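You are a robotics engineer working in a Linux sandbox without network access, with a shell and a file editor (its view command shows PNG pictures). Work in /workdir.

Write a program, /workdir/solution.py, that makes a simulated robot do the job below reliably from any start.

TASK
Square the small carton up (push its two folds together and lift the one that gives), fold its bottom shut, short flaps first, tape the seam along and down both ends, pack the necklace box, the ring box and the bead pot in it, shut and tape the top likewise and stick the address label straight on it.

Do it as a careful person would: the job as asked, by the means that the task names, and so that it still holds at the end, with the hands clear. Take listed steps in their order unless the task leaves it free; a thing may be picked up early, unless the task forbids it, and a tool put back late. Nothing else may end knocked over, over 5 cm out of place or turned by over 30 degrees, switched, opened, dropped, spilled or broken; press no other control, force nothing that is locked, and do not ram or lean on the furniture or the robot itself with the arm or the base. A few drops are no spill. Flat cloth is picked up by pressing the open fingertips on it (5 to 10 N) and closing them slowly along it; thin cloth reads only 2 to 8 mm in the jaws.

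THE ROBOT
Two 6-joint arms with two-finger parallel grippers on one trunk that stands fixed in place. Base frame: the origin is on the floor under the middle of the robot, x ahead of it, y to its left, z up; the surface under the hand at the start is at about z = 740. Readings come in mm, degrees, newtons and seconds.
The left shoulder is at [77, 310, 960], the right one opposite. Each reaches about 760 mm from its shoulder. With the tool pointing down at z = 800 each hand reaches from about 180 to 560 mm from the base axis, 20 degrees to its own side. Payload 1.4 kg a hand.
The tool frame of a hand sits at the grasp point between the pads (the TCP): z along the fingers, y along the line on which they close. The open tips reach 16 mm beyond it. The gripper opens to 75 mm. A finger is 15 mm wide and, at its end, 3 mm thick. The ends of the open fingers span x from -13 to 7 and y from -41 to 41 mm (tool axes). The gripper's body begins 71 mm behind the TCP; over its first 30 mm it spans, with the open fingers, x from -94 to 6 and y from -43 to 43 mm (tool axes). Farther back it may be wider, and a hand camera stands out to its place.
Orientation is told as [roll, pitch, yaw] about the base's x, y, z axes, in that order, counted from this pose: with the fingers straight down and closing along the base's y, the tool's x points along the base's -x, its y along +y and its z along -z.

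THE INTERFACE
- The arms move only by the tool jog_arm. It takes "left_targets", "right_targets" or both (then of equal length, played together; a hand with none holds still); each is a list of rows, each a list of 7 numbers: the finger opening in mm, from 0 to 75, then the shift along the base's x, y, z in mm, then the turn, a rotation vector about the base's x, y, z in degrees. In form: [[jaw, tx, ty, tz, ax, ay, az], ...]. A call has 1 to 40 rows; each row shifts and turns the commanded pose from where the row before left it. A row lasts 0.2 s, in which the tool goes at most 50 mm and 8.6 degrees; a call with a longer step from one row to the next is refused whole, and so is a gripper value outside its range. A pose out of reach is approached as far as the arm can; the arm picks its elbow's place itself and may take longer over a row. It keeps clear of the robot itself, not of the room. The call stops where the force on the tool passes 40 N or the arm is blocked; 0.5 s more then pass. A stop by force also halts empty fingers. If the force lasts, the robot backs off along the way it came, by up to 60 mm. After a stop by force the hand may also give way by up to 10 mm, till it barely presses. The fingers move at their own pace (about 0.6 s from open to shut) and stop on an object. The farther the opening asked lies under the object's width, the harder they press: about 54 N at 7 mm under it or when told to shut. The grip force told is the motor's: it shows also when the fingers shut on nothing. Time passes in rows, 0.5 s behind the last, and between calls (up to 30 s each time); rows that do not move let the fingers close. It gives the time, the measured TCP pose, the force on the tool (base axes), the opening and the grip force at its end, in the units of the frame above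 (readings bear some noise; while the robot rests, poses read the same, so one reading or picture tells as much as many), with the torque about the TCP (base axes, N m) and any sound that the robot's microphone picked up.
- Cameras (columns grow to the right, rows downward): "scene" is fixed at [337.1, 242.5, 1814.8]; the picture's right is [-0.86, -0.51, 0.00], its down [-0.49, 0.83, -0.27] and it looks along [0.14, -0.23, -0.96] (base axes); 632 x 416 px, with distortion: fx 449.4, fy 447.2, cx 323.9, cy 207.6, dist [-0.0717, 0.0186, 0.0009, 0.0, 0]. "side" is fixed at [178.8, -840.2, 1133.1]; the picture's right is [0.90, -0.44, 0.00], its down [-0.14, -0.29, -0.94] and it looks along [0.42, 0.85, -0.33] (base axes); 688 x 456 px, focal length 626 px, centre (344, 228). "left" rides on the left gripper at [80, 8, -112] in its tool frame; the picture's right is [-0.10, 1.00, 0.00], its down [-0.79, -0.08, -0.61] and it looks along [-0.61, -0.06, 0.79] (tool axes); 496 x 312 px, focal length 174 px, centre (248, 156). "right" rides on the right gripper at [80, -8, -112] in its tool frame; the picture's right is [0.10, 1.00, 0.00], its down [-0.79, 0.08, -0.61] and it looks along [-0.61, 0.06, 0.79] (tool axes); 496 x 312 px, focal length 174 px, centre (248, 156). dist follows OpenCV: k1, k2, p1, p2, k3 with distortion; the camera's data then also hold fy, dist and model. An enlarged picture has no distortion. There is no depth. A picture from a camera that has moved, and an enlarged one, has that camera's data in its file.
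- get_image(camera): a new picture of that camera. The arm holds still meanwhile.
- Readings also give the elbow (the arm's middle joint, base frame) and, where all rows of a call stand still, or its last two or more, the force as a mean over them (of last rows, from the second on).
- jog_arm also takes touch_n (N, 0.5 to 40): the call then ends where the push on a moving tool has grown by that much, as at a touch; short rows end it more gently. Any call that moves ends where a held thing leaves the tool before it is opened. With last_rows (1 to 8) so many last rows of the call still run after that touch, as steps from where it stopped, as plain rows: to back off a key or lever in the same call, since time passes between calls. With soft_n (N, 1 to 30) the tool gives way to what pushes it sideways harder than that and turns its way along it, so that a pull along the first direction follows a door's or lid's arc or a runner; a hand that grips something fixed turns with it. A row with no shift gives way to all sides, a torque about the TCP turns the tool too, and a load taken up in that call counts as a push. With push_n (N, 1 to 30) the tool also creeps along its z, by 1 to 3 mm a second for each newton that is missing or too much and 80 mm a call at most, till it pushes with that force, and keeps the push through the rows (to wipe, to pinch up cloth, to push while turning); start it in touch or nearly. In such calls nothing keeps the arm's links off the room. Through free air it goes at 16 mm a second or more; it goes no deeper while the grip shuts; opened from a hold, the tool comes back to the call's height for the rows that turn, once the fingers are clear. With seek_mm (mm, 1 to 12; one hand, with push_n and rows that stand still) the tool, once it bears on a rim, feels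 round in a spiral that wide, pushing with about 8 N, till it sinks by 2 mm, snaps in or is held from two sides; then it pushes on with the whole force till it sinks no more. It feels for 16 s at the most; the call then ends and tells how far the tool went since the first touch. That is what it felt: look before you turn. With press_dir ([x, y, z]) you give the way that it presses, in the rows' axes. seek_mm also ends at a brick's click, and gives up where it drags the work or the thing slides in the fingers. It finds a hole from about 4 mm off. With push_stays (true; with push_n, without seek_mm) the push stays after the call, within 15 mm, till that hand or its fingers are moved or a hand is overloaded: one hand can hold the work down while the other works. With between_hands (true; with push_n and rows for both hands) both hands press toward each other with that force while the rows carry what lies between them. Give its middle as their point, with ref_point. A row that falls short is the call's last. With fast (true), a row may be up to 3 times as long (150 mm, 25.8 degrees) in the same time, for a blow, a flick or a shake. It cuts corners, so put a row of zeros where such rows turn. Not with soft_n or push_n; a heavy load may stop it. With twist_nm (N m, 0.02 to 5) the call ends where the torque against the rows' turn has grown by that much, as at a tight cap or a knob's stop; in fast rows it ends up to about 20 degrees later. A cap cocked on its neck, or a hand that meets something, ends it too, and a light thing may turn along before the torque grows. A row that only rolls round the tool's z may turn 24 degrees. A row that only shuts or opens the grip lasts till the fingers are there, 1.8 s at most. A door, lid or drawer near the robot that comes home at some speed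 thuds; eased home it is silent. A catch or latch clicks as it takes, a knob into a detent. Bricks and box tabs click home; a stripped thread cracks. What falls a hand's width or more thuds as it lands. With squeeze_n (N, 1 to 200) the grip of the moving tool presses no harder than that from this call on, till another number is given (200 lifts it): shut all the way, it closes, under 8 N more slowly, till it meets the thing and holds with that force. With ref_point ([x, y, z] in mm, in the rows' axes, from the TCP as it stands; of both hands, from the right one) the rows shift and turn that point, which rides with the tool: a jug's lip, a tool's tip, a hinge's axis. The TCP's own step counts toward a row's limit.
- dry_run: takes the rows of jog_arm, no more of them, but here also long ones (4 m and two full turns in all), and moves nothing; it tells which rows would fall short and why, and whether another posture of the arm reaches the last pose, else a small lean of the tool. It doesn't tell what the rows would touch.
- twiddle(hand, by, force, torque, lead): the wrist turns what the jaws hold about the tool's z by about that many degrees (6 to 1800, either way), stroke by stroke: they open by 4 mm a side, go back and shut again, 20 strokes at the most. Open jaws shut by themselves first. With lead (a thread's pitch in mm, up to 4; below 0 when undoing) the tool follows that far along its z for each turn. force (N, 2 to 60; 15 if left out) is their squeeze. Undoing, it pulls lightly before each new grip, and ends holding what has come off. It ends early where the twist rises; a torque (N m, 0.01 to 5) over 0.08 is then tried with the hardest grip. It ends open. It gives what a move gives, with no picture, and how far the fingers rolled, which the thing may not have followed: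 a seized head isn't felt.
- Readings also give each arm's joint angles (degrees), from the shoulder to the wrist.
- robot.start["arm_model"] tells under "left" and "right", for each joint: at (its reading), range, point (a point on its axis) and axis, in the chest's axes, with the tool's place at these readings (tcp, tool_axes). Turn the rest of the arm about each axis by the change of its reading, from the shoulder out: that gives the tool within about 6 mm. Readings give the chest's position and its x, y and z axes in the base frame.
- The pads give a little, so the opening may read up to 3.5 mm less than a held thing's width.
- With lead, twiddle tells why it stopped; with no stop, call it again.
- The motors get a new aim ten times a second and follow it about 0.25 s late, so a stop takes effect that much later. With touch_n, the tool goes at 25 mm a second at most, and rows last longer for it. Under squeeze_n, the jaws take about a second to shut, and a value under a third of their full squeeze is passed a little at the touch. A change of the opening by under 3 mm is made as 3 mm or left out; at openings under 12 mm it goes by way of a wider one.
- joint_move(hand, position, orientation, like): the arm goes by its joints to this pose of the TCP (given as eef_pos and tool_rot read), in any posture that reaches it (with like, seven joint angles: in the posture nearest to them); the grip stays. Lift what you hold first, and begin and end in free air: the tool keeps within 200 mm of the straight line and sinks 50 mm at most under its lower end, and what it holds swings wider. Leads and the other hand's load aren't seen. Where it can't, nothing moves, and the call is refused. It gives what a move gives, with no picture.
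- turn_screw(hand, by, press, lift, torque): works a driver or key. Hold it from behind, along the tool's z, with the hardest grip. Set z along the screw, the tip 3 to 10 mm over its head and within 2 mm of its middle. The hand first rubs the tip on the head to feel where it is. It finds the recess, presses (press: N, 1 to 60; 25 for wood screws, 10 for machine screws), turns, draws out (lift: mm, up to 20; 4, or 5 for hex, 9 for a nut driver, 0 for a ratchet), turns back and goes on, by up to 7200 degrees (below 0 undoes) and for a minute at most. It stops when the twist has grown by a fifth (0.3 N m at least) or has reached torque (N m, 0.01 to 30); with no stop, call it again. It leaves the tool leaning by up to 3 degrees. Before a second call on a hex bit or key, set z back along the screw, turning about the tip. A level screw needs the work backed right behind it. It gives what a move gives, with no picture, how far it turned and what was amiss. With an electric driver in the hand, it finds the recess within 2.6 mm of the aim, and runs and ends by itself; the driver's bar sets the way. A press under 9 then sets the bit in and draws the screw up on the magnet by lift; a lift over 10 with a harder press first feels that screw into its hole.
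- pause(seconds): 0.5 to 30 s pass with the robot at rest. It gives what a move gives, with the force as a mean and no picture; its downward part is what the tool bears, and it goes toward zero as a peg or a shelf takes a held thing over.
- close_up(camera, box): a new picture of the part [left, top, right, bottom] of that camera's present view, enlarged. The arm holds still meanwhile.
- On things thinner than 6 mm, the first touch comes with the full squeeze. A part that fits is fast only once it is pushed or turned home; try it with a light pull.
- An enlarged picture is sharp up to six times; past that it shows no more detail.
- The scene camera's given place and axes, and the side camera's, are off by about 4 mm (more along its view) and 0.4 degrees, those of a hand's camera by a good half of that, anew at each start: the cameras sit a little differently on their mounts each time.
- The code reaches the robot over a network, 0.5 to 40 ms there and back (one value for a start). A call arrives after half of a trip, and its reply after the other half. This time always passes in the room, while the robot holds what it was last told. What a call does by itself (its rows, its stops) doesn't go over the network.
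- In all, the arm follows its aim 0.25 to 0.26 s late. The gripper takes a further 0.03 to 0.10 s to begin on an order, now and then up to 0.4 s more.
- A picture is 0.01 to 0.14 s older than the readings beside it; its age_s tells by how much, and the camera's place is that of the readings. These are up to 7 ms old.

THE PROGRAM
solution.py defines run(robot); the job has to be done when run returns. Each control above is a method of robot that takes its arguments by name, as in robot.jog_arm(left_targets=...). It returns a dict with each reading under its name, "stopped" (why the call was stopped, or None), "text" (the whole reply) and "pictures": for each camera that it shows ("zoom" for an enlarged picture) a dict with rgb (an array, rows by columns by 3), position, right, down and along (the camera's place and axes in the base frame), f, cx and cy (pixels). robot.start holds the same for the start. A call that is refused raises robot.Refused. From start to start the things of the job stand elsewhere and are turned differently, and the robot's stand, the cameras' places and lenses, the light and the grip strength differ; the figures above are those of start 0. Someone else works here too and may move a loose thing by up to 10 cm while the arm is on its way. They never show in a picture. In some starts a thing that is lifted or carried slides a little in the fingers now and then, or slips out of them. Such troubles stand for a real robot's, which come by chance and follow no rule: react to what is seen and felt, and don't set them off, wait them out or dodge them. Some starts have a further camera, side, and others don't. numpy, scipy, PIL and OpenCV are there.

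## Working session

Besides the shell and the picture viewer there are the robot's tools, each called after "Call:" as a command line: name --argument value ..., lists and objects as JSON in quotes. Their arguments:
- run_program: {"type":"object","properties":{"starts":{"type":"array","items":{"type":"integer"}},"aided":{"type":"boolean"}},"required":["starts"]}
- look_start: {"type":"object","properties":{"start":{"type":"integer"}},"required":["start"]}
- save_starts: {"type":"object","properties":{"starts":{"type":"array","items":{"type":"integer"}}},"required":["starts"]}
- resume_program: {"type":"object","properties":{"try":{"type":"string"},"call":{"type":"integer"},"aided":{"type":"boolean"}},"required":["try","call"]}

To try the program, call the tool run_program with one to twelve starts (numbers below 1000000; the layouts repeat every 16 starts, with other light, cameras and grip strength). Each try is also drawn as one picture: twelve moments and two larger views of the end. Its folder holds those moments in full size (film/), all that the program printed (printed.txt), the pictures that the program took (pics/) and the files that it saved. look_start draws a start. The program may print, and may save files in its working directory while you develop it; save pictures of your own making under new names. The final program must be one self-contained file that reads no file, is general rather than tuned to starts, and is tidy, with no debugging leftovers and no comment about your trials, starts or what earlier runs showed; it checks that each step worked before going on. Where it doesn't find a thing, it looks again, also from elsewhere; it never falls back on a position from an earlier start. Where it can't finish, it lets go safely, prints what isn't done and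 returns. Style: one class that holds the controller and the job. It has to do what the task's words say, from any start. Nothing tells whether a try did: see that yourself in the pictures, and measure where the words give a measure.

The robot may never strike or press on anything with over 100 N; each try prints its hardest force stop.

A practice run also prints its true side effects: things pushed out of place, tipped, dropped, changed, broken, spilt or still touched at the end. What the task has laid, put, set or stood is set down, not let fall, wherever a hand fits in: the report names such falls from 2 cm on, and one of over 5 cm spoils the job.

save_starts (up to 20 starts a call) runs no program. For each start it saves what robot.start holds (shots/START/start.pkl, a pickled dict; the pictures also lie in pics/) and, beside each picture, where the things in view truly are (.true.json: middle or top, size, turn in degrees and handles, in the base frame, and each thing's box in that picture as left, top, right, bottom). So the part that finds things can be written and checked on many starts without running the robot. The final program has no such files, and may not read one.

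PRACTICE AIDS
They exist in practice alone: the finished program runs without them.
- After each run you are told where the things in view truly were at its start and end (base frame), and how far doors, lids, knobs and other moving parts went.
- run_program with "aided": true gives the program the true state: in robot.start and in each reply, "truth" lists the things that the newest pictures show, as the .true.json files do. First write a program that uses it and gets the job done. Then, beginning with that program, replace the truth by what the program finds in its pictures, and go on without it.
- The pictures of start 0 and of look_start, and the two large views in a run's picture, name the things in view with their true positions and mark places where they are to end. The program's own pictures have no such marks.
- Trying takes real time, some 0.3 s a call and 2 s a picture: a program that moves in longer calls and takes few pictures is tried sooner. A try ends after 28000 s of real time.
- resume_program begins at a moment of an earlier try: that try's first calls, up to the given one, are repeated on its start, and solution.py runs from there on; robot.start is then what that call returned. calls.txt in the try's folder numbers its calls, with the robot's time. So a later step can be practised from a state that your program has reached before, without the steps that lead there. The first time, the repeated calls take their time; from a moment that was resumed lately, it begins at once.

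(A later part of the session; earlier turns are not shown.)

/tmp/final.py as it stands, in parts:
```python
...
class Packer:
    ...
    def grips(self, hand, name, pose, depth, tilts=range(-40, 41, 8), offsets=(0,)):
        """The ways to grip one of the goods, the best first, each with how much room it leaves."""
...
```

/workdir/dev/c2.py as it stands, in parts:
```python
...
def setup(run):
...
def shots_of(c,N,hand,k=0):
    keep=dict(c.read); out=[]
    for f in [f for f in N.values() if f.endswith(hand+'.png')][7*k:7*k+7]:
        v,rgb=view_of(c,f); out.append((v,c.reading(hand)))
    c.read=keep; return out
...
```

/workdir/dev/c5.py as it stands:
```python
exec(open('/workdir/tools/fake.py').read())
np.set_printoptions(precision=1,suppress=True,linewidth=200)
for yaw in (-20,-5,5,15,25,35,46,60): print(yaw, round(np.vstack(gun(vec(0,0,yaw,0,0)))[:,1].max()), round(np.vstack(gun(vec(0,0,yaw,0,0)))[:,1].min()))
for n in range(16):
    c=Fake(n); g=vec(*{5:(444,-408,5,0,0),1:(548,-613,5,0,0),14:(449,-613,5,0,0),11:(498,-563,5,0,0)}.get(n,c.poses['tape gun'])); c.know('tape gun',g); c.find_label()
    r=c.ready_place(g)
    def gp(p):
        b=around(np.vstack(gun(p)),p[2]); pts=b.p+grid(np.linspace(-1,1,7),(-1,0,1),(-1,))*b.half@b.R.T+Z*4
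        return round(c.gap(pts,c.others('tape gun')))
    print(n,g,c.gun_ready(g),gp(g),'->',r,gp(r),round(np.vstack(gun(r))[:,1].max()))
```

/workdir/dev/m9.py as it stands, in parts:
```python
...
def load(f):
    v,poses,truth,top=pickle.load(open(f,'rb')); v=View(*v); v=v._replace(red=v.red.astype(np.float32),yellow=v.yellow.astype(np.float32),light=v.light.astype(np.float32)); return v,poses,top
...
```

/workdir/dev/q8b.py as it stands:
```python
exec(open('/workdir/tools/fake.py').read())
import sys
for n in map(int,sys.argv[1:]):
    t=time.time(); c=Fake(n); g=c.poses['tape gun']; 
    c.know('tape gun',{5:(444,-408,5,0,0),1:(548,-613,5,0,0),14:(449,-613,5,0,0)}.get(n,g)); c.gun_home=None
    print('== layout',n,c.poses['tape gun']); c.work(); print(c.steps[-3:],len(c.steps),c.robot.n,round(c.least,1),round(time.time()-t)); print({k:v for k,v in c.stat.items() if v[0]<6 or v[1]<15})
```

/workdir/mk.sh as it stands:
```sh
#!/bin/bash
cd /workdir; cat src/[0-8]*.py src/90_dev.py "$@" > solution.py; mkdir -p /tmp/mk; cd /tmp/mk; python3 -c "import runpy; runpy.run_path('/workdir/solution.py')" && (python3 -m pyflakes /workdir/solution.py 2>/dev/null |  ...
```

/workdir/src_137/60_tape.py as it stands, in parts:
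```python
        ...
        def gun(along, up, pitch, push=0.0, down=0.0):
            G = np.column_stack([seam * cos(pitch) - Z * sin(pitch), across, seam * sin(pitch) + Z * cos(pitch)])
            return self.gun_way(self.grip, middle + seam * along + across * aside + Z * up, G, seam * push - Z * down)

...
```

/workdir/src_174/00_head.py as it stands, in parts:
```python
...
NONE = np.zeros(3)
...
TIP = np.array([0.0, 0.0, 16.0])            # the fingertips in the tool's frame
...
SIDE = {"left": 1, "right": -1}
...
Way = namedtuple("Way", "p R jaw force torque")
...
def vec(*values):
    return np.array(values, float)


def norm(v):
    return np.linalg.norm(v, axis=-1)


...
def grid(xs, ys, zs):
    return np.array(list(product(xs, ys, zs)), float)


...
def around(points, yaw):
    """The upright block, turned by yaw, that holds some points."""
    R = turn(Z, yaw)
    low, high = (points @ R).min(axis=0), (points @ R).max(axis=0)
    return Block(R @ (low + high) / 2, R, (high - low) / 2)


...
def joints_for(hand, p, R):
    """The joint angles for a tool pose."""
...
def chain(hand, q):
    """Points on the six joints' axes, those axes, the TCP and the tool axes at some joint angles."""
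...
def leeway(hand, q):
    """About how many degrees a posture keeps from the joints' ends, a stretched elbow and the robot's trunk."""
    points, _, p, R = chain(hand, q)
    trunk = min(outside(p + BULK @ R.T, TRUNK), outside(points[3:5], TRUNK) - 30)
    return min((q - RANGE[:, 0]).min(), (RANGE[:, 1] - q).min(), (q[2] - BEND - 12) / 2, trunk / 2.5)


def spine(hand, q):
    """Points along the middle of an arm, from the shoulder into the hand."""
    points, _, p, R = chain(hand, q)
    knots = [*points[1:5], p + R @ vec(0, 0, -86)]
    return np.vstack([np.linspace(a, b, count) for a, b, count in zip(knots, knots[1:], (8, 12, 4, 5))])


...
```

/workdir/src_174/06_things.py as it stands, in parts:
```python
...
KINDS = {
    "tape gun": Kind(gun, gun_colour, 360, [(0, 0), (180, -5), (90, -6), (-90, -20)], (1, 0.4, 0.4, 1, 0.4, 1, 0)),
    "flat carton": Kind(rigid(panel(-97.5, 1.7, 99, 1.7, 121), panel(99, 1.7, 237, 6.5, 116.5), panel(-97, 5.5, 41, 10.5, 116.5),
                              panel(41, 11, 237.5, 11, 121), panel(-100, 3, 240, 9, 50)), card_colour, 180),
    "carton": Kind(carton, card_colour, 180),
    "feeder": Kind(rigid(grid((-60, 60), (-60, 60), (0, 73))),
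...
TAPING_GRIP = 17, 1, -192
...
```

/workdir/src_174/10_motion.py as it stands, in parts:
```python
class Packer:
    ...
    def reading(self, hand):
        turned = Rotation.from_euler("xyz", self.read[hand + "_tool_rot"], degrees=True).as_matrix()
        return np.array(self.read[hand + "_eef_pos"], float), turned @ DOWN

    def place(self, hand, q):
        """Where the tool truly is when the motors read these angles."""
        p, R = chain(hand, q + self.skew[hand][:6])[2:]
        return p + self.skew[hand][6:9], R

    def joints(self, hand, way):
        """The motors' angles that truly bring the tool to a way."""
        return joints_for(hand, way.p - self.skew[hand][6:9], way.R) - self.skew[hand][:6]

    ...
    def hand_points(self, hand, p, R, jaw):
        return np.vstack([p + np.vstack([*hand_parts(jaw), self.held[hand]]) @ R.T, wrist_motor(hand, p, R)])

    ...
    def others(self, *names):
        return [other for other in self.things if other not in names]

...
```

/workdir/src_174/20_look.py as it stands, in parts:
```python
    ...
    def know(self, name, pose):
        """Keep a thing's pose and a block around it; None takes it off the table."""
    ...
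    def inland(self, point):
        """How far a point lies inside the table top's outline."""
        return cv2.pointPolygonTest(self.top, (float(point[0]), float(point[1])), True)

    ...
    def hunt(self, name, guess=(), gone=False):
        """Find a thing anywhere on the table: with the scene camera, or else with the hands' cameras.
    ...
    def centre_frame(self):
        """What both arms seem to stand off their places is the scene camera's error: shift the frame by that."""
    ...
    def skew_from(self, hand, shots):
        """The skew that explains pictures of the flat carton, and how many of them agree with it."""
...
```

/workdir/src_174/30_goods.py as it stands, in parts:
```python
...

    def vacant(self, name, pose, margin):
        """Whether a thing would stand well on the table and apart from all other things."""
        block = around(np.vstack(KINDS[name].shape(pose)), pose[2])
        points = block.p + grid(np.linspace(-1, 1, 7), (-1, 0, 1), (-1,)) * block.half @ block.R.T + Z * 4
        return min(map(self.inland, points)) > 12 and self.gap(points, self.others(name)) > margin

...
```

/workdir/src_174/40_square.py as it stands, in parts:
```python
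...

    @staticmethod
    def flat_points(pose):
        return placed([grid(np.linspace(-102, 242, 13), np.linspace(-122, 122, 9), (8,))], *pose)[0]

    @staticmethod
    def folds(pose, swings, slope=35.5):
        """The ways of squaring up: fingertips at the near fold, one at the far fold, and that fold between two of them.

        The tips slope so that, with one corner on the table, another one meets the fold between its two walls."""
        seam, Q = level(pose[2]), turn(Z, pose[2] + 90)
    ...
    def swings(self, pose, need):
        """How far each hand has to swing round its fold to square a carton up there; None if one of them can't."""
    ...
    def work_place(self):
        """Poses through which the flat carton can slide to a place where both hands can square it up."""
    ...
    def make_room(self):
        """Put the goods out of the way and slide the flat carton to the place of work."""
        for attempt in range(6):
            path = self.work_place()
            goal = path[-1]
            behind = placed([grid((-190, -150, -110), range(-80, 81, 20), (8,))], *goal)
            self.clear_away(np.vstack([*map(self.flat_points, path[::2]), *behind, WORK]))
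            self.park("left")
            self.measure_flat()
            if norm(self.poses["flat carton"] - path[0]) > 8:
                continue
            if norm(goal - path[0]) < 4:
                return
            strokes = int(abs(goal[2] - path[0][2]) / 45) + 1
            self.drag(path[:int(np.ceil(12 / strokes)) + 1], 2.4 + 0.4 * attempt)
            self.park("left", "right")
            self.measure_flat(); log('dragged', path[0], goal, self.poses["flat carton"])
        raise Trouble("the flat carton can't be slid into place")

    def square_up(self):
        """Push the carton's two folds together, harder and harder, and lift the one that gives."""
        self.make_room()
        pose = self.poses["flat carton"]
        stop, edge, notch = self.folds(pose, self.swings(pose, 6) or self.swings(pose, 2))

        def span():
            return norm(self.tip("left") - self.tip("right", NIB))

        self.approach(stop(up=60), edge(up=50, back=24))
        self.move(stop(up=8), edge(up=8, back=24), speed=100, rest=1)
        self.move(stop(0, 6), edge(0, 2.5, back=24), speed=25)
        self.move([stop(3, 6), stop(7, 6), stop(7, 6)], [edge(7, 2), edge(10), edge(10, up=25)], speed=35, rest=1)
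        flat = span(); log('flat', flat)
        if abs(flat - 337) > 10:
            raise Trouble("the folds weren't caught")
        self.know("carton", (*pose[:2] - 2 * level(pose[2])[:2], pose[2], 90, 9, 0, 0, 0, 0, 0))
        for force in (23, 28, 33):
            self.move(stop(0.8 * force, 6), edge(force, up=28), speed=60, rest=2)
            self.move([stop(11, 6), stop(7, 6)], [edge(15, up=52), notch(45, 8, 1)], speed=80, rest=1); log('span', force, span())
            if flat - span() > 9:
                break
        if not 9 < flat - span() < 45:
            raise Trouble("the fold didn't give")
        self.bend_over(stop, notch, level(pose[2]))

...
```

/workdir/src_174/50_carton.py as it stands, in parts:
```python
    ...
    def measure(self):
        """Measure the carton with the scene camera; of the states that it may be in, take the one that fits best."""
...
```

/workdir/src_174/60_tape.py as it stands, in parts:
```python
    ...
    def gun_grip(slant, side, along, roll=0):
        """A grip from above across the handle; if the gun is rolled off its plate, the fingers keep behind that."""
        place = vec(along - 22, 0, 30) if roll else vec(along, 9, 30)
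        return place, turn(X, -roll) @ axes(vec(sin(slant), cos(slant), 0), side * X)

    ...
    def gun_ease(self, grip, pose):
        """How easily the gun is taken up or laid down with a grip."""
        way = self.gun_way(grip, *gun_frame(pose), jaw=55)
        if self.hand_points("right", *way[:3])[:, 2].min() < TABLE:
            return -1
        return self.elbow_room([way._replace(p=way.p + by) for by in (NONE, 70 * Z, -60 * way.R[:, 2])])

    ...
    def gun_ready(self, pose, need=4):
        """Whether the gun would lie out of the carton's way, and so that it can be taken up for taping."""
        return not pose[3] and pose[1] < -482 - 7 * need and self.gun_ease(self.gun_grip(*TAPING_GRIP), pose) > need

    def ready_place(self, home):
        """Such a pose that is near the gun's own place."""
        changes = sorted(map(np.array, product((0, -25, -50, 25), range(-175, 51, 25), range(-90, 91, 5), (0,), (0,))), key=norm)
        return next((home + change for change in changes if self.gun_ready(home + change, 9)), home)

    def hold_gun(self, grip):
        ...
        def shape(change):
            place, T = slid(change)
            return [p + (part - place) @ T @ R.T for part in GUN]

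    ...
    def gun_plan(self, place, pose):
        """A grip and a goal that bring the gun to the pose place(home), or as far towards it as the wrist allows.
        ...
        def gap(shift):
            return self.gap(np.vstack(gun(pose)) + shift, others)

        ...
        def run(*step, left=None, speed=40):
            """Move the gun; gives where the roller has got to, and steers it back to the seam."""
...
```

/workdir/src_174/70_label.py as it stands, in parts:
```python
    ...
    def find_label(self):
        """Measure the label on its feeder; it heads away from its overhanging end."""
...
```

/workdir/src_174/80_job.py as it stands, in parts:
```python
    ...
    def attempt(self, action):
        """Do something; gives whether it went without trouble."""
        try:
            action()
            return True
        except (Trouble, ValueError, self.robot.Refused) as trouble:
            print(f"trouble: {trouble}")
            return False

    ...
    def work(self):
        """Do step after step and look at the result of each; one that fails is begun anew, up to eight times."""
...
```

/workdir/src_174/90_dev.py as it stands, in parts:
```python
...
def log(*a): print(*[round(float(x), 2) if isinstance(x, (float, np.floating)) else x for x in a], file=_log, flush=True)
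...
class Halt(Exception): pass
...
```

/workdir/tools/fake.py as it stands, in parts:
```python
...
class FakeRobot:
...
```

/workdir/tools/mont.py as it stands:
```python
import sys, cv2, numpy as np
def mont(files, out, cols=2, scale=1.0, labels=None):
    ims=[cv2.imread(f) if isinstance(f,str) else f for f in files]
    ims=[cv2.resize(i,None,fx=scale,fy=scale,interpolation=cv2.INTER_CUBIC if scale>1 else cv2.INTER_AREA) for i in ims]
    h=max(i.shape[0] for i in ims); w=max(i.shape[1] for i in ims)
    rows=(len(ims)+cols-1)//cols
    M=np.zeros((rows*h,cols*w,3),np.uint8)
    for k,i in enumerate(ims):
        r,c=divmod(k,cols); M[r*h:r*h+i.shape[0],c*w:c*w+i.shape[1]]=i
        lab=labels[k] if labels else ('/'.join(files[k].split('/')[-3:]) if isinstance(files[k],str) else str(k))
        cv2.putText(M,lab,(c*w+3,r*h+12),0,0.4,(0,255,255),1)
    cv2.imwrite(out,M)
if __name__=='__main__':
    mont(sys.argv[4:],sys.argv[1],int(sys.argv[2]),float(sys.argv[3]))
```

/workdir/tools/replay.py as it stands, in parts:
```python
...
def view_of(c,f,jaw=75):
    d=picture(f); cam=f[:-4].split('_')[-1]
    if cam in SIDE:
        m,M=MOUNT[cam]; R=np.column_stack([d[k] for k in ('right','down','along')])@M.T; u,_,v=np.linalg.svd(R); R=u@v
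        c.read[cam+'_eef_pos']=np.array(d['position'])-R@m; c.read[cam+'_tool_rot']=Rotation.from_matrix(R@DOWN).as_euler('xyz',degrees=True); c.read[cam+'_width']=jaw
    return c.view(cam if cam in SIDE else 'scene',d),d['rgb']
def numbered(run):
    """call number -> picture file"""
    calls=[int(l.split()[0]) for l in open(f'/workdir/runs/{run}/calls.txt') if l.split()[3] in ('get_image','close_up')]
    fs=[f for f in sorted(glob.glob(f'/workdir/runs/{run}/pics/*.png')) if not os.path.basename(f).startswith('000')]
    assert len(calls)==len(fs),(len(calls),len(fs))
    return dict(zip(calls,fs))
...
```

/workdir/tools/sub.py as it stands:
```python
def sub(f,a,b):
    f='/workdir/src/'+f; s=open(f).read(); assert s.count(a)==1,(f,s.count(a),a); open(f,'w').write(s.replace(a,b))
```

```bash
cd /workdir && python3 - <<'E'
exec(open('/workdir/tools/sub.py').read())
sub('30_goods.py','''    def vacant(self, name, pose, margin):
        """Whether a thing would stand well on the table and apart from all other things."""
        block = around(np.vstack(KINDS[name].shape(pose)), pose[2])
        points = block.p + grid(np.linspace(-1, 1, 7), (-1, 0, 1), (-1,)) * block.half @ block.R.T + Z * 4
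        return''','''    @staticmethod
    def footprint(name, pose):
        block = around(np.vstack(KINDS[name].shape(pose)), pose[2])
        return block.p + grid(np.linspace(-1, 1, 7), (-1, 0, 1), (-1,)) * block.half @ block.R.T + Z * 4

    def vacant(self, name, pose, margin):
        """Whether a thing would stand well on the table and apart from all other things."""
        points = self.footprint(name, pose)
        return''')
sub('60_tape.py','''        return not pose[3] and pose[1] < -482 - 7 * need and self.gun_ease(self.gun_grip(*TAPING_GRIP), pose) > need
''','''        aside = np.vstack(gun(pose))[:, 1].max() < -438 - 4.5 * need
        return not pose[3] and aside and self.gun_ease(self.gun_grip(*TAPING_GRIP), pose) > need
''')
sub('60_tape.py','''        """Such a pose that is near the gun's own place."""
        changes = sorted(map(np.array, product((0, -25, -50, 25), range(-175, 51, 25), range(-90, 91, 5), (0,), (0,))), key=norm)
        return next((home + change for change in changes if self.gun_ready(home + change, 9)), home)
''','''        """Such a pose that is near the gun's own place and, if possible, apart from all other things."""
        changes = sorted(map(np.array, product((0, -25, -50, 25), range(-175, 51, 25), range(-90, 91, 5), (0,), (0,))), key=norm)
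        for margin, change in product((12, -np.inf), changes):
            pose = home + change
            if self.gap(self.footprint("tape gun", pose), self.others("tape gun")) > margin and self.gun_ready(pose, 9):
                return pose
        return home
''')
sub('40_square.py','''            if norm(self.poses["flat carton"] - path[0]) > 8:
                continue
            if norm(goal - path[0]) < 4:
                return
''','''            pose = self.poses["flat carton"]
            if norm(goal - pose) < 8 and (swings := self.swings(pose, 6) or self.swings(pose, 2)):
                return pose, swings
            if norm(pose - path[0]) > 8 or norm(goal - path[0]) < 1:
                continue
            if (length := norm((goal - path[0]) * (1, 1, 2))) < 30:     # the joints' friction swallows a stroke's beginning
                path = np.linspace(path[0], goal + (goal - path[0]) * 7 / length, 13)
''')
sub('40_square.py','''        """Put the goods out of the way and slide the flat carton to the place of work."""''','''        """Put the goods out of the way and slide the flat carton to the place of work; gives its pose and the swings there."""''')
sub('40_square.py','''        self.make_room()
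        pose = self.poses["flat carton"]
        stop, edge, notch = self.folds(pose, self.swings(pose, 6) or self.swings(pose, 2))
''','''        pose, swings = self.make_room()
        stop, edge, notch = self.folds(pose, swings)
''')
sub('80_job.py','''        """Do something; gives whether it went without trouble."""
        try:
            action()
            return True
        except (Trouble, ValueError, self.robot.Refused) as trouble:
''','''        """Do something; gives whether it went well. No fault may end the program while the hands are at work."""
        try:
            action()
            return True
        except Exception as trouble:
''')
E
sed -n '/def make_room/,/def square_up/p' src/40_square.py; cat src/90_dev.py | sed -n 1,122p
```

```text
    def make_room(self):
        """Put the goods out of the way and slide the flat carton to the place of work; gives its pose and the swings there."""
        for attempt in range(6):
            path = self.work_place()
            goal = path[-1]
            behind = placed([grid((-190, -150, -110), range(-80, 81, 20), (8,))], *goal)
            self.clear_away(np.vstack([*map(self.flat_points, path[::2]), *behind, WORK]))
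            self.park("left")
            self.measure_flat()
            pose = self.poses["flat carton"]
            if norm(goal - pose) < 8 and (swings := self.swings(pose, 6) or self.swings(pose, 2)):
                return pose, swings
            if norm(pose - path[0]) > 8 or norm(goal - path[0]) < 1:
                continue
            if (length := norm((goal - path[0]) * (1, 1, 2))) < 30:     # the joints' friction swallows a stroke's beginning
                path = np.linspace(path[0], goal + (goal - path[0]) * 7 / length, 13)
            strokes = int(abs(goal[2] - path[0][2]) / 45) + 1
            self.drag(path[:int(np.ceil(12 / strokes)) + 1], 2.4 + 0.4 * attempt)
            self.park("left", "right")
            self.measure_flat(); log('dragged', path[0], goal, self.poses["flat carton"])
        raise Trouble("the flat carton can't be slid into place")

    def square_up(self):


# ======================================================================== development only
import os, pickle, json, warnings, time, traceback
warnings.simplefilter('ignore')
np.set_printoptions(precision=1, suppress=True, linewidth=200)
_log = open('log.txt', 'w')
def log(*a): print(*[round(float(x), 2) if isinstance(x, (float, np.floating)) else x for x in a], file=_log, flush=True)
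class _P(pickle.Pickler):
    def persistent_id(self, o):
        if isinstance(o, type) and globals().get(o.__name__) is o and o.__module__ == Packer.__module__: return o.__name__
class _U(pickle.Unpickler):
    def persistent_load(self, n): return globals()[n]
VERBOSE = [False]; STOP = [None]; TRACE = [None]
class Halt(Exception): pass
class Dev(Packer):
    def __init__(self, robot):
        self.n = 0; self.truth = {}; self.cams = dict(robot.start.get('pictures') or {}); self.offset = None; self.misfit = 0
        if 'scene' not in self.cams: robot.start['pictures'] = {'scene': None}
        super().__init__(robot); self.note(robot.start)
    def note(self, r):
        for t in r.get('truth') or []: self.truth[t['name']] = dict(t, n=self.n)
    def call(self, name, **kw):
        self.n += 1; r = super().call(name, **kw); self.note(r)
        if name == 'get_image': self.cams[kw['camera']] = r['pictures'][kw['camera']]
        if name == 'jog_arm':
            for l in r['text'].split('\n'):
                if l and not l.startswith(('time_s', 'left_', 'right_', 'chest', 'truth', 'stops so far')) and 'joints allow' not in l: log(f'   !#{self.n}', l[:230])
        return r
    def move(self, left=None, right=None, **kw):
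        for h, ws in (('left', left), ('right', right)):
            for w in ([] if ws is None else [ws] if isinstance(ws, Way) else ws):
                q = self.joints(h, w); sl = leeway(h, q)
                if sl < 0.5: log(f'   IK#{self.n+1}', h, w.p, q, round(sl, 1))
        try: return super().move(left, right, **kw)
        finally:
            if VERBOSE[0]: self.show(hands=[h for h, w in (('left', left), ('right', right)) if w is not None])
            names = [f.name for f in traceback.extract_stack()]
            if TRACE[0] in names and not {'travel', *TRACE[1:]} & set(names): self.trace(f'#{self.n}')
    def show(self, tag='', hands=SIDE):
        for h in hands:
            p, R = self.pose(h); w = self.way[h]
            log(f"#{self.n} {tag} {h[0]} tip={self.tip(h)} err={p+R@TIP-w.p-w.R@TIP} dr={np.linalg.norm(turn_vector(R@w.R.T)):.1f} F={-np.array(self.read[h+'_ft_force'])} want={w.force} w={self.read[h+'_width']} q={joints_for(h,*self.reading(h)).round()}")
    def pic(self, cam): return self.call('get_image', camera=cam)['pictures'][cam]
    def peek(self, cam, P, size):
        if cam not in self.cams: self.pic(cam)
        c = self.cams[cam]; d = P - c['position']; z = d @ c['along']; u = c['cx'] + c['f'] * (d @ c['right']) / z; v = c['cy'] + c['f'] * (d @ c['down']) / z
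        k = c['f'] * size / 2 / z; H, W = c['rgb'].shape[:2]
        return self.call('close_up', camera=cam, box=[int(max(0, u - k * W / H)), int(max(0, v - k)), int(min(W, u + k * W / H)), int(min(H, v + k))])['pictures']['zoom']
    def ang(self):
        T = self.truth; g = lambda n: T.get('small carton ' + n, {}).get('now'); r = lambda e: ' '.join(str(None if g(x + e) is None else round(g(x + e))) for x in ('left', 'right', 'front', 'back'))
        return f"wall {g('left wall')} bot {r(' bottom flap')} top {r(' top flap')}"
    def save(self, name, **kw):
        _P(open(f'/workdir/ck/{name}.pkl', 'wb')).dump(({k: v for k, v in self.__dict__.items() if k not in ('robot', 'last') and not callable(v)}, kw))
    def restore(self, name):
        d, kw = _U(open(f'/workdir/ck/{name}.pkl', 'rb')).load(); self.__dict__.update(d); g = self.poses.get('tape gun')
        if g is not None and len(g) == 3: self.know('tape gun', (*g, 0, 0))
        if self.gun_home is not None and len(self.gun_home) == 3: self.gun_home = vec(*self.gun_home, 0, 0)
        return kw
    def true_frame(self):
        T = {k[13:]: np.array(t['centre']) for k, t in self.truth.items() if k.startswith('small carton') and 'centre' in t and t['n'] == self.n}
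        P = {k[13:]: np.array(t['pivot']) for k, t in self.truth.items() if k.endswith('flap') and t['n'] == self.n}
        M = {'': (0, 0, -71.7), 'back wall': (0, 0, 71.7), 'left wall': (-101.7, 0, 0), 'right wall': (101.7, 0, 0)}
        a = [M[k] for k in M if k in T]; b = [T[k] for k in M if k in T]
        for k, p in P.items():
            s, e, _ = k.split(); m = M['' if s == 'front' else s + ' wall']; a.append((m[0], (47 if s in ('left', 'right') else 50.5) * (1 if e == 'top' else -1), m[2])); b.append(p)
        assert len(a) > 3
        a, b = np.array(a, float), np.array(b, float); R = Rotation.align_vectors(b - b.mean(0), a - a.mean(0))[0].as_matrix()
        return b.mean(0) - R @ a.mean(0), R[:, 0], R[:, 1]
    def measure_flat(self):
        super().measure_flat(); t = self.truth.get('small carton'); p = self.poses['flat carton']
        if t and self.offset is None: self.offset = (vec(*t['centre'][:2], 0), p - vec(*t['centre'][:2], nearest(t['yaw'], p[2], 180)))
    def centre_frame(self):
        super().centre_frame(); log('frame', self.scene_error)
        if self.offset: self.offset = (self.offset[0], self.offset[1] + self.scene_error)
    def true(self, name):
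        t = self.truth[name]; o, d = self.offset
        return o + turn(Z, d[2]) @ (vec(*t['centre']) - o) + vec(*d[:2], 0), t.get('yaw', 0) + d[2]
    def overview(self, *a):
        v = super().overview(*a); self.last = v; return v
    def look(self, cam):
        v = super().look(cam); self.last = v; return v
    def trace(self, tag, *a):
        self.peek('side' if 'side' in self.cams else 'scene', self.things.get('carton', self.things.get('flat carton'))[0].p + Z * 20, 400)
        log(tag, self.ang(), *[self.tip(h) for h in SIDE], [(round(norm(self.asked[h][0]-self.reading(h)[0])), round(norm(vec(*self.read[h+'_ft_force'])))) for h in SIDE], *[np.array(x) for x in a])
    def take(self, hand, name, pose):
        super().take(hand, name, pose); log(f'      t#{self.n} took', name, self.read[hand + '_width'], self.read[hand + '_grip_force'])
    def trace_label(self, tag, *a):
        if 'address label' not in self.truth: return
        t = self.truth['address label']; p, yaw = self.true('address label'); o, ex, f = self.frame()
        if t['n'] == self.n: log(f'#{self.n}', tag, (p - self.rim()) @ np.column_stack([ex, f, Z]), nearest(yaw + 90 - self.poses['carton'][2], 0, 180), t['tilt'], t['foot_top_z'], *a)
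    def note_tape(self, tag, r):
        F = -vec(*self.read['right_ft_force']) - 4.7 * Z; _, ex, f = self.frame()
        log(f'      t#{self.n}', tag, r, 'F', vec(F @ ex, F @ f, F[2]))
    def measure(self):
        try: super().measure()
        finally:
            try:
                p, ex, up = self.true_frame(); o, d = self.offset; T = turn(Z, d[2]); t = vec(*(o + T @ (p - o) + vec(*d[:2], 0))[:2], nearest(heading(T @ ex), -60, 180))
            except Exception: t = ''
            log(f'   m#{self.n} {self.misfit:.2f}', self.poses.get('carton', vec()).round().astype(int), t, self.ang())
            v = self.last; pickle.dump((tuple(v._replace(red=v.red.astype(np.float16), yellow=v.yellow.astype(np.float16), light=v.light.astype(np.float16))), dict(self.poses), dict(self.truth), self.top), open(f'v{self.n:03d}.pkl', 'wb'))
    def next_step(self):
        s = super().next_step(); self.save(f'{os.path.basename(os.getcwd())[:3]}_{start_no()}_{self.n}')
        log(f"STEP #{self.n} {self.read['time_s']:.0f}s", s and s[0])
        if s and STOP[0] and STOP[0] in s[0]: raise Halt()
        return s
    def attempt(self, action):
        def logged():
            try: action()
            except (Trouble, self.robot.Refused) as e:
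                log(f'TROUBLE #{self.n}', e, [f'{f.name}:{f.lineno}' for f in traceback.extract_tb(e.__traceback__)][1:])
                if STOP[0] == 'trouble': raise Halt()
                raise
        return super().attempt(logged)
def start_no(): return os.getcwd().split('start')[-1]
def run(robot):
    c = Dev(robot); t = time.process_time()
    try: main(c, start_no())
    except Halt: pass
    except Exception as e: log(*[f'{f.name}:{f.lineno}' for f in traceback.extract_tb(e.__traceback__)], repr(e)[:300]); print('FAILED', repr(e)[:150])
    log('END cpu', time.process_time() - t)
```

```bash
cd /workdir && python3 - <<'E'
exec(open('/workdir/tools/sub.py').read())
sub('40_square.py','''            pose = self.poses["flat carton"]
            if norm(goal - pose) < 8 and (swings := self.swings(pose, 6) or self.swings(pose, 2)):
                return pose, swings
            if norm(pose - path[0]) > 8 or norm(goal - path[0]) < 1:
                continue
            if (length := norm((goal - path[0]) * (1, 1, 2))) < 30:     # the joints' friction swallows a stroke's beginning
''','''            pose, length = self.poses["flat carton"], norm((goal - path[0]) * (1, 1, 2))
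            if norm(pose - path[0]) > 8:
                continue
            if length < 4 and (swings := self.swings(pose, 6) or self.swings(pose, 2)):
                return pose, swings
            if 0 < length < 30:             # the joints' friction swallows the beginning of a stroke
''')
sub('90_dev.py','class Halt(Exception): pass','class Halt(BaseException): pass')
sub('90_dev.py','except (Trouble, self.robot.Refused) as e:\n                log(f\'TROUBLE','except Exception as e:\n                log(f\'TROUBLE')
E
./mk.sh dev/go.py; python3 dev/c5.py | tail -16; cat dev/go.py; python3 - <<'E'
exec(open('/workdir/tools/replay.py').read())
np.set_printoptions(precision=1,suppress=True,linewidth=200)
c=Packer(FakeRobot(0)); c.__dict__.update(pickle.load(open('/tmp/c139.pkl','rb')))
g=c.poses['tape gun']; r=c.ready_place(g); print(g,r,c.gun_plan(c.ready_place,g)[1], c.gun_ready(vec(458.6,-535,45.4,0,0)))
c.know('tape gun',r); print(c.work_place()[::4])
print([round(c.inland(p)) for p in c.footprint('tape gun',r)])
E
```

```text
built
0 [ 520. -520.    5.    0.    0.] False 38 -> [ 520. -570.   30.    0.    0.] 28 -492
1 [ 548. -613.    5.    0.    0.] False 100 -> [ 523. -588.   25.    0.    0.] 73 -513
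2 [ 520. -520.    5.    0.    0.] False 94 -> [ 520. -570.   30.    0.    0.] 100 -492
3 [ 520. -520.    5.    0.    0.] False 100 -> [ 520. -570.   30.    0.    0.] 100 -492
4 [ 499. -513.    5.    0.    0.] False 70 -> [ 499. -563.   25.    0.    0.] 73 -488
5 [ 444. -408.    5.    0.    0.] False 45 -> [ 444. -558.   25.    0.    0.] 100 -483
6 [ 520. -520.    5.    0.    0.] False 100 -> [ 520. -570.   30.    0.    0.] 100 -492
7 [ 520. -520.    5.    0.    0.] False 100 -> [ 520. -570.   30.    0.    0.] 100 -492
8 [ 520. -520.    5.    0.    0.] False 36 -> [ 520. -570.   30.    0.    0.] 35 -492
9 [ 448. -613.    5.    0.    0.] False 24 -> [ 448. -613.   20.    0.    0.] 25 -541
10 [ 520. -520.    5.    0.    0.] False 36 -> [ 520. -570.   30.    0.    0.] 35 -492
11 [ 498. -563.    5.    0.    0.] False -4 -> [ 498. -588.   25.    0.    0.] 17 -513
12 [ 520. -520.    5.    0.    0.] False 100 -> [ 520. -570.   30.    0.    0.] 100 -492
13 [ 520. -520.    5.    0.    0.] False 63 -> [ 520. -570.   30.    0.    0.] 56 -492
14 [ 449. -613.    5.    0.    0.] False 100 -> [ 449. -613.   20.    0.    0.] 95 -541
15 [ 499. -463.    5.    0.    0.] False 65 -> [ 499. -563.   25.    0.    0.] 100 -488
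def main(c,n):
    c.work()
[ 496.3 -561.6    5.6    0.     0. ] [ 521.3 -586.6   25.6    0.     0. ] [ 521.3 -586.6   25.6    0.     0. ] False
[array([ 421.1, -276.7,  -63.4]), array([ 427.4, -244.5,  -70.3]), array([ 433.7, -212.2,  -77.1]), array([ 440., -180.,  -84.])]
[117, 92, 65, 165, 138, 111, 211, 184, 157, 256, 230, 203, 278, 276, 249, 301, 322, 295, 323, 368, 341]
```

```bash
cd /workdir && grep -n -i "stop" runs/174_start142/calls.txt | head; cat runs/174_start142/printed.txt; ls runs/174_start142/film
```

```text
trouble: the bead pot is out of reach
trouble: an arm was stopped (stopped in row 4 (left hand): the force on the tool passed its limit at 40 N (the readings are from after the stop); the commanded pose is now the measured one)
The carton is packed, taped and labelled.
00_0s.png
01_50s.png
02_93s.png
03_156s.png
04_225s.png
05_345s.png
06_494s.png
07_686s.png
08_890s.png
09_1103s.png
10_1287s.png
11_1431s.png
```

View /workdir/runs/174_start142/film.png

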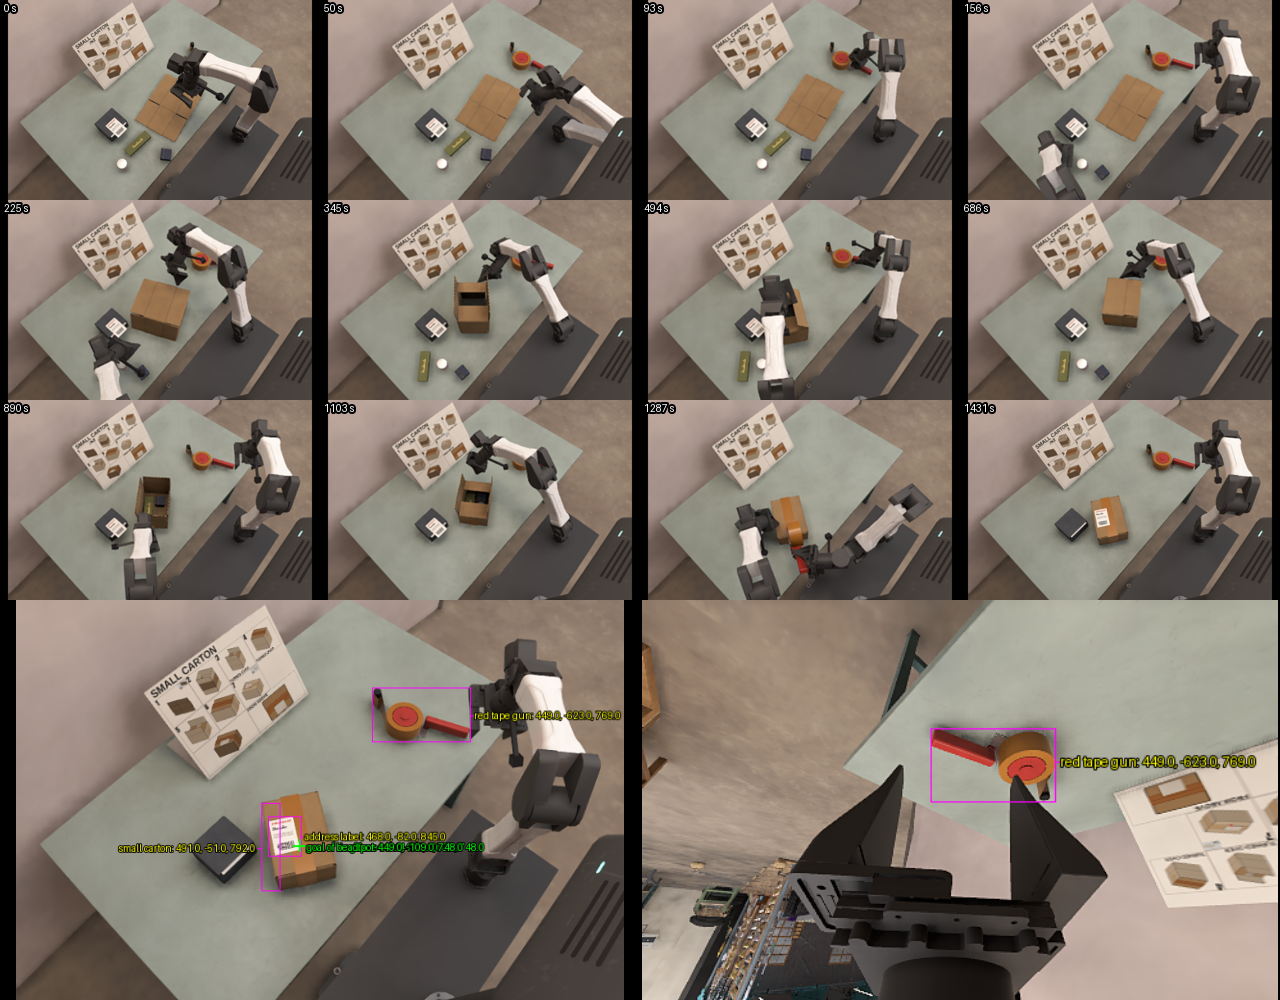

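```bash
cd /workdir && grep -n "joint_move" runs/174_start142/calls.txt; python3 - <<'E'
exec(open('/workdir/tools/replay.py').read())
N=numbered('174_start142')
L=[l.split() for l in open('/workdir/runs/174_start142/calls.txt')]
j=[int(l[0]) for l in L if l[3]=='joint_move']
for l in L:
    if j[0]-22<int(l[0])<j[0]+12: print(*l,N.get(int(l[0]),'')[-14:])
E
```

```text
2:2 3.3 s joint_move
4:4 6.2 s joint_move
460:460 965.0 s joint_move
481:481 1011.8 s joint_move
1 2.6 s jog_arm 
2 3.3 s joint_move 
3 5.5 s jog_arm 
4 6.2 s joint_move 
5 6.3 s close_up s/006_zoom.png
6 7.3 s close_up s/007_zoom.png
7 15.4 s jog_arm 
8 15.5 s get_image s/010_left.png
9 17.5 s jog_arm 
10 17.5 s get_image s/012_left.png
11 19.3 s jog_arm 
12 19.3 s get_image s/014_left.png
13 24.4 s jog_arm 
```

```bash
cd /workdir && python3 - <<'E'
exec(open('/workdir/tools/replay.py').read())
N=numbered('174_start142')
L=[l.split() for l in open('/workdir/runs/174_start142/calls.txt')]
for l in L:
    if 425<int(l[0])<470: print(*l,N.get(int(l[0]),'')[-14:])
fs=[N[k] for k in sorted(N) if 415<k<470]
mont('/workdir/view/m.png',4,0.75,fs) if False else None
import subprocess; subprocess.run(['python3','tools/mont.py','view/m.png','4','0.75',*fs])
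E
```

```text
426 889.6 s jog_arm 
427 890.5 s jog_arm 
428 891.6 s jog_arm 
429 892.9 s jog_arm 
430 893.8 s jog_arm 
431 899.7 s jog_arm 
432 908.1 s jog_arm 
433 908.1 s get_image /482_right.png
434 908.9 s jog_arm 
435 909.8 s jog_arm 
436 910.8 s jog_arm 
437 910.8 s get_image /486_right.png
438 913.3 s jog_arm 
439 914.6 s jog_arm 
440 916.9 s jog_arm 
441 918.4 s jog_arm 
442 926.3 s jog_arm 
443 926.3 s close_up s/492_zoom.png
444 926.6 s close_up s/493_zoom.png
445 943.8 s jog_arm 
446 943.8 s get_image s/496_left.png
447 944.9 s jog_arm 
448 945.8 s jog_arm 
449 945.8 s get_image s/499_left.png
450 947.5 s jog_arm 
451 949.8 s jog_arm 
452 951.3 s jog_arm 
453 952.7 s jog_arm 
454 953.6 s jog_arm 
455 954.5 s jog_arm 
456 955.4 s jog_arm 
457 957.7 s jog_arm 
458 959.0 s jog_arm 
459 964.3 s jog_arm 
460 965.0 s joint_move 
461 965.0 s close_up s/511_zoom.png
462 965.3 s close_up s/512_zoom.png
463 980.9 s jog_arm 
464 980.9 s get_image s/514_left.png
465 982.5 s jog_arm 
466 983.4 s jog_arm 
467 984.3 s jog_arm 
468 984.3 s get_image s/518_left.png
469 986.0 s jog_arm 
```

View /workdir/view/m.png

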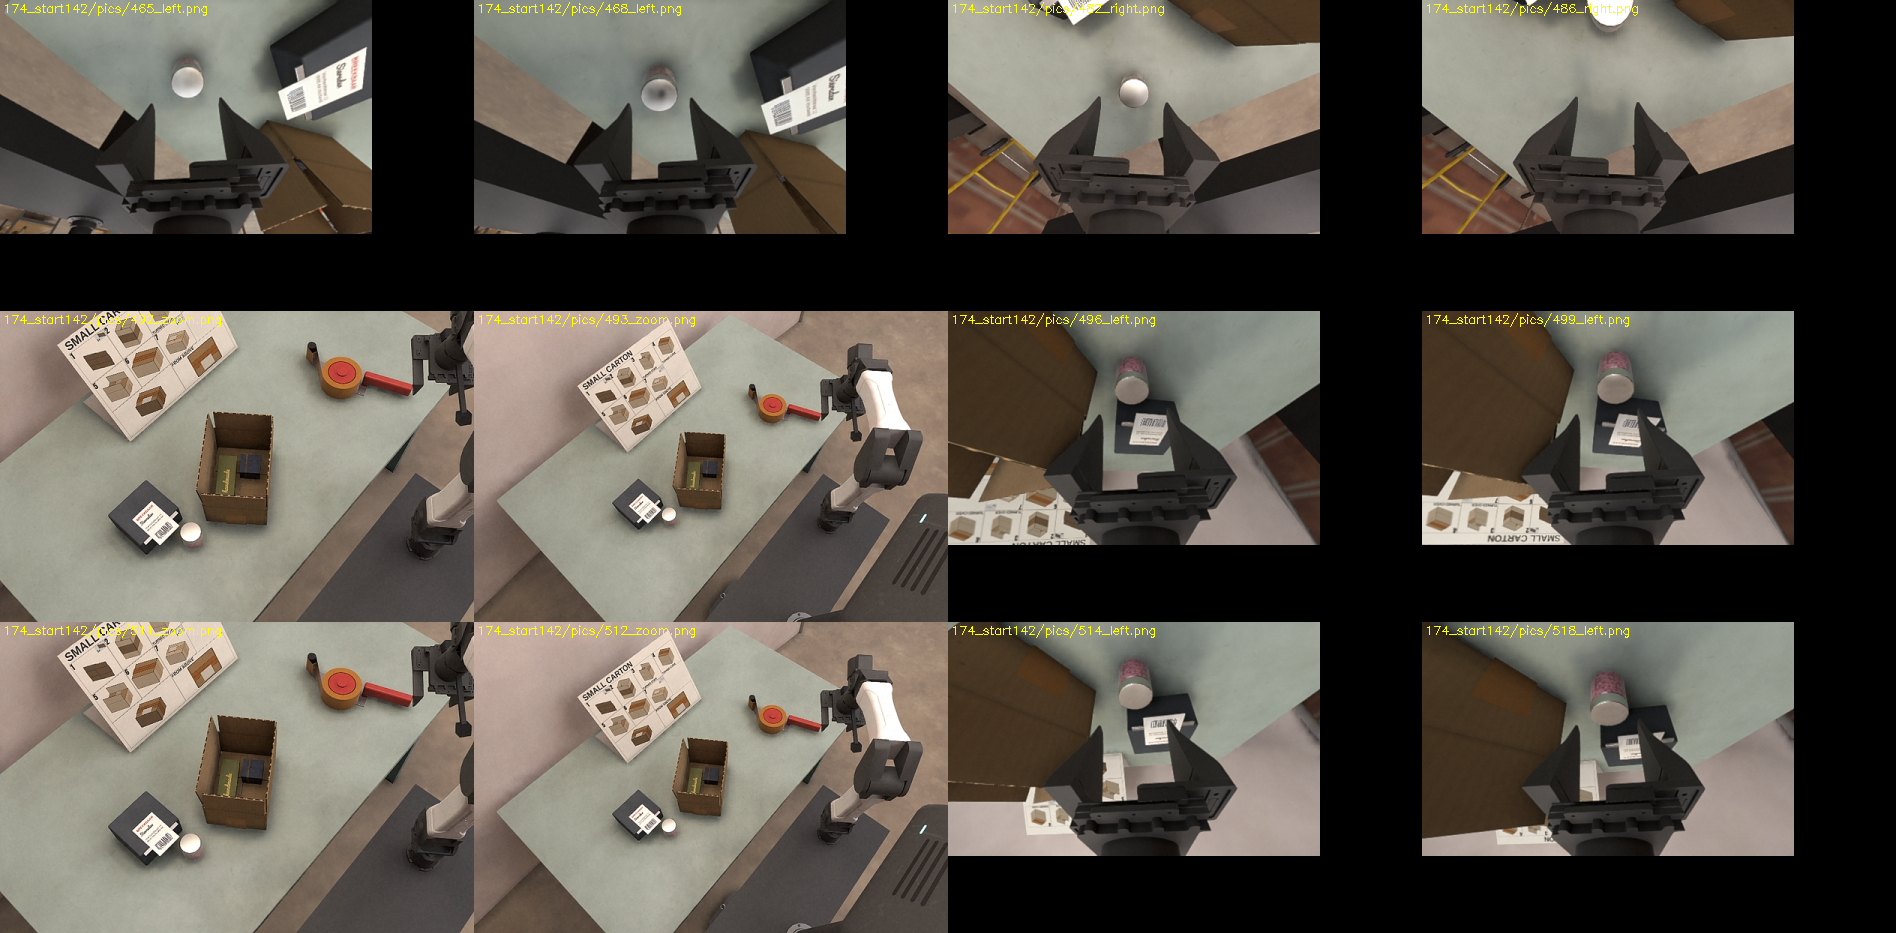

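```bash
cd /workdir && cat > dev/c6.py <<'E'
exec(open('/workdir/dev/c2.py').read().split("if __name__")[0])
np.set_printoptions(precision=1,suppress=True,linewidth=200)
run='174_start142'
c,N=setup(run)
for hand in SIDE:
    c.skew[hand],ag=c.skew_from(hand,shots_of(c,N,hand)); print(hand,c.skew[hand],ag)
c.centre_frame()
ks=sorted(N); z=[k for k in ks if N[k].endswith('zoom.png')]
v,_=view_of(c,N[z[4]]); c.overview=lambda *a:v; c.find_label()
c.know('flat carton',None); c.know('ring box',None); c.know('necklace box',None); c.seams=1
c.know('carton',(484,-192,-56,0,0,0,0,0,0,90)); c.packed={'a':0}
v,_=view_of(c,N[443]); c.overview=lambda *a:v; c.measure()
v,_=view_of(c,N[444]); c.overview=lambda *a:v; c.hunt('bead pot',c.poses['bead pot'])
print(c.poses)
for k in (446,449,464,468):
    view_of(c,N[k]); p,R=c.pose('left'); q=joints_for('left',*c.reading('left'))
    print(k,p+R@TIP,R[:,2].round(2),R[:,0].round(2),q,leeway('left',q))
    if k in (449,468):
        w=Way(p-Z*40,R,68,NONE,NONE); q=c.joints('left',w); pts=c.hand_points('left',*w[:3])
        print('   down',q,leeway('left',q),'minz',pts[:,2].min(),{n:round(float(c.gap(pts,[n])),1) for n in c.things},'arm',{n:round(float(c.gap(spine('left',q)[14:],[n])),1) for n in c.things}, spine('left',q)[14:,2].min())
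        P,H,p,_=chain('left',q); J=np.vstack([np.cross(H,p-P).T/1000,H.T]); print('   force per Nm',norm(np.linalg.inv(J.T)[:3].T))
for free,w in c.grips('left','bead pot',c.poses['bead pot'],22)[:5]: print(free,w.p,w.R[:,2].round(2),c.joints('left',w))
E
python3 dev/c6.py
```

```text
left [ 0.2  0.2  0.5  1.8  1.2 -2.1  3.3  3.1 -1.1  2.  -0.4 -1.1] 7
right [ 0.2 -0.3 -0.2  0.2 -0.4 -1.8 -3.9  0.2 -1.3  1.  -0.  -4.2] 7
{'tape gun': array([ 443.3, -606.8,    5.7,    0. ,    0. ]), 'feeder': array([572.4,  33.7,   0.4]), 'label': array([534.8,  29.9,   0. ]), 'carton': array([ 480.2, -185.6,  -53. ,    0. ,   -1.1,    0. ,    0. ,    0. ,    0. ,   90. ]), 'bead pot': array([463.9,  -8.7,  -5. ,   0. ])}
446 [460.6  -5.4 841.6] [ 0.3  0.1 -1. ] [-0.9 -0.2 -0.3] [ 38.2  52.9  53.7  60.7 101.4  52.6] 13.983378010544335
449 [471.5 -15.  829.7] [ 0.3  0.  -0.9] [-0.9 -0.2 -0.3] [ 38.3  53.4  55.8  55.  101.3  53. ] 14.9969882795425
   down [ 38.3  55.5  61.1  47.6 101.3  53. ] 17.658323594957913 minz 785.789243667745 {'tape gun': 100.0, 'feeder': 24.1, 'label': 6.7, 'carton': -2.8, 'bead pot': 0.4} arm {'tape gun': 100.0, 'feeder': 100.0, 'label': 88.0, 'carton': 46.1, 'bead pot': 97.5} 892.4617252516347
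   force per Nm [2.  5.2 9.7 5.4 0.5 1.9]
464 [459.4  -9.1 845.9] [ 0.4 -0.  -0.9] [-0.9  0.  -0.4] [ 40.3  44.   70.   44.4 103.4  38.1] 22.11064143464568
468 [462.4  -6.2 812.7] [ 0.4 -0.  -0.9] [-0.9  0.  -0.4] [ 39.9  45.9  74.5  37.6 103.4  37.7] 24.36763355183799
   down [ 39.9  49.4  77.9  30.8 103.4  37.7] 26.066703456141198 minz 769.7997638988359 {'tape gun': 100.0, 'feeder': 34.0, 'label': 8.8, 'carton': -2.2, 'bead pot': 7.2} arm {'tape gun': 100.0, 'feeder': 100.0, 'label': 82.8, 'carton': 68.1, 'bead pot': 78.3} 871.490593527815
   force per Nm [2.1 4.2 7.3 4.4 0.8 2. ]
6.069992976688482 [459.6  -9.5 788.4] [ 0.3  0.1 -1. ] [ 38.2  57.8  60.4  48.6 100.7  49.5]
0.5577750715107754 [457.5  -9.8 787.6] [ 0.4  0.1 -0.9] [ 40.5  52.2  72.1  37.5 107.2  50.3]
1.6444035946991988 [461.9  -9.7 788.8] [ 0.1  0.1 -1. ] [  44.9   55.6   67.5   51.8   96.3 -107.9]
2.093339075501281 [462.2 -10.1 788.8] [ 0.1  0.1 -1. ] [35.6 64.5 47.3 63.8 96.6 77.8]
-1.178050301496171 [455.5  -8.  786.6] [ 0.5 -0.1 -0.8] [ 41.6  45.   88.6  17.4 107.3  34.5]
```

```bash
cd /workdir && cat >> dev/c6.py <<'E'
for k in (446,449,464,468):
    view_of(c,N[k]); p,R=c.pose('left'); q=joints_for('left',*c.reading('left'))
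    sp=spine('left',q); g=[c.gap(s[None],['carton']) for s in sp]; print(k,np.argmin(g),min(g),sp[np.argmin(g)])
    pts=c.hand_points('left',p,R,75); g=[c.gap(s[None],['carton']) for s in pts]; print('   ',np.argmin(g),len(pts),min(g),pts[np.argmin(g)],(pts[np.argmin(g)]-p)@R)
for free,w in c.grips('left','bead pot',c.poses['bead pot'],22)[:8]: print(round(free,1),[round(float(c.gap(spine('left',c.joints('left',w._replace(p=w.p+Z*u)))[14:],['carton'])),1) for u in (0,30,70)],[round(float(c.gap(c.hand_points('left',w.p+Z*u,w.R,w.jaw),['carton'])),1) for u in (0,15,30,45,60,70)])
print(c.things['carton'])
E
python3 dev/c6.py | tail -22
```

```text
1.6444035946991988 [461.9  -9.7 788.8] [ 0.1  0.1 -1. ] [  44.9   55.6   67.5   51.8   96.3 -107.9]
2.093339075501281 [462.2 -10.1 788.8] [ 0.1  0.1 -1. ] [35.6 64.5 47.3 63.8 96.6 77.8]
-1.178050301496171 [455.5  -8.  786.6] [ 0.5 -0.1 -0.8] [ 41.6  45.   88.6  17.4 107.3  34.5]
446 28 64.16236314489278 [434.7 -18.7 945.1]
    49 144 5.117907996899248 [449.6 -71.  905.1] [  7.  -61.5 -52. ]
449 28 50.28198740958646 [441.7 -25.1 932.5]
    49 144 -5.968627049057304 [458.2 -78.4 895. ] [  7.  -61.5 -52. ]
464 28 74.934395419741 [419.5 -15.  945. ]
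    45 144 3.6385633354968974 [464.2 -61.8 904.7] [-30.  -52.5 -35. ]
468 28 68.4277592068969 [422.3 -12.3 911.6]
    51 144 -4.3609046447315905 [478.1 -68.1 895.4] [-50.  -61.5 -52. ]
6.1 [50.5, 51.9, 61.9] [6.1, 6.1, 6.1, 6.1, 6.1, 6.1]
0.6 [57.4, 57.7, 64.7] [0.6, 0.6, 0.6, 3.2, 3.9, 3.9]
1.6 [45.4, 45.6, 58.1] [1.6, 1.6, 1.6, 1.6, 1.6, 1.7]
2.1 [38.6, 38.8, 53.4] [2.1, 2.1, 4.2, 4.2, 6.4, 6.8]
-1.2 [74.8, 75.0, 78.7] [-1.2, -1.2, -1.2, -1.2, 3.8, 6.9]
-1.8 [49.5, 49.7, 54.7] [-1.8, -1.8, -1.8, -1.8, -1.8, -1.8]
-0.8 [45.6, 46.2, 59.1] [-0.8, -0.8, -0.8, -0.8, -0.2, -0.2]
0.7 [45.2, 46.3, 58.8] [1.9, 1.9, 1.9, 1.9, 1.9, 1.9]
[Block(p=array([ 480.2, -185.6,  826.7]), R=array([[ 0.6,  0.8,  0. ],
       [-0.8,  0.6,  0. ],
       [ 0. ,  0. ,  1. ]]), half=array([104.8,  73.4,  86.7]))]
```

```bash
cd /workdir && ./mk.sh dev/go.py && python3 dev/q8b.py 11 2>&1 | cut -c1-400
```

```text
built
== layout 11 [ 499. -563.    5.    0.    0.]
The carton is packed, taped and labelled.
['tape the top', 'stick the label on', 'put the tape gun back'] 24 449 6.8 68
{'pickr': [11, -11, 'tape gun', 0, 0, array([0., 0., 0., 0., 0., 0.])], 'pickl': [21, 9, 'label', 0, 0, array([0., 0., 0., 0., 0., 0.])], 'square_upl': [39, 10, 'feeder', 78, 15, array([ 4.,  2.,  2., 11.,  7.,  3.])], 'bend_overl': [41, 12, 'feeder', 29, 5, array([1., 2., 0., 3., 1., 1.])], 'pickTr': [11, -11, 'tape gun', 0, 0, array([0., 0., 0., 0., 0., 0.])]}
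```

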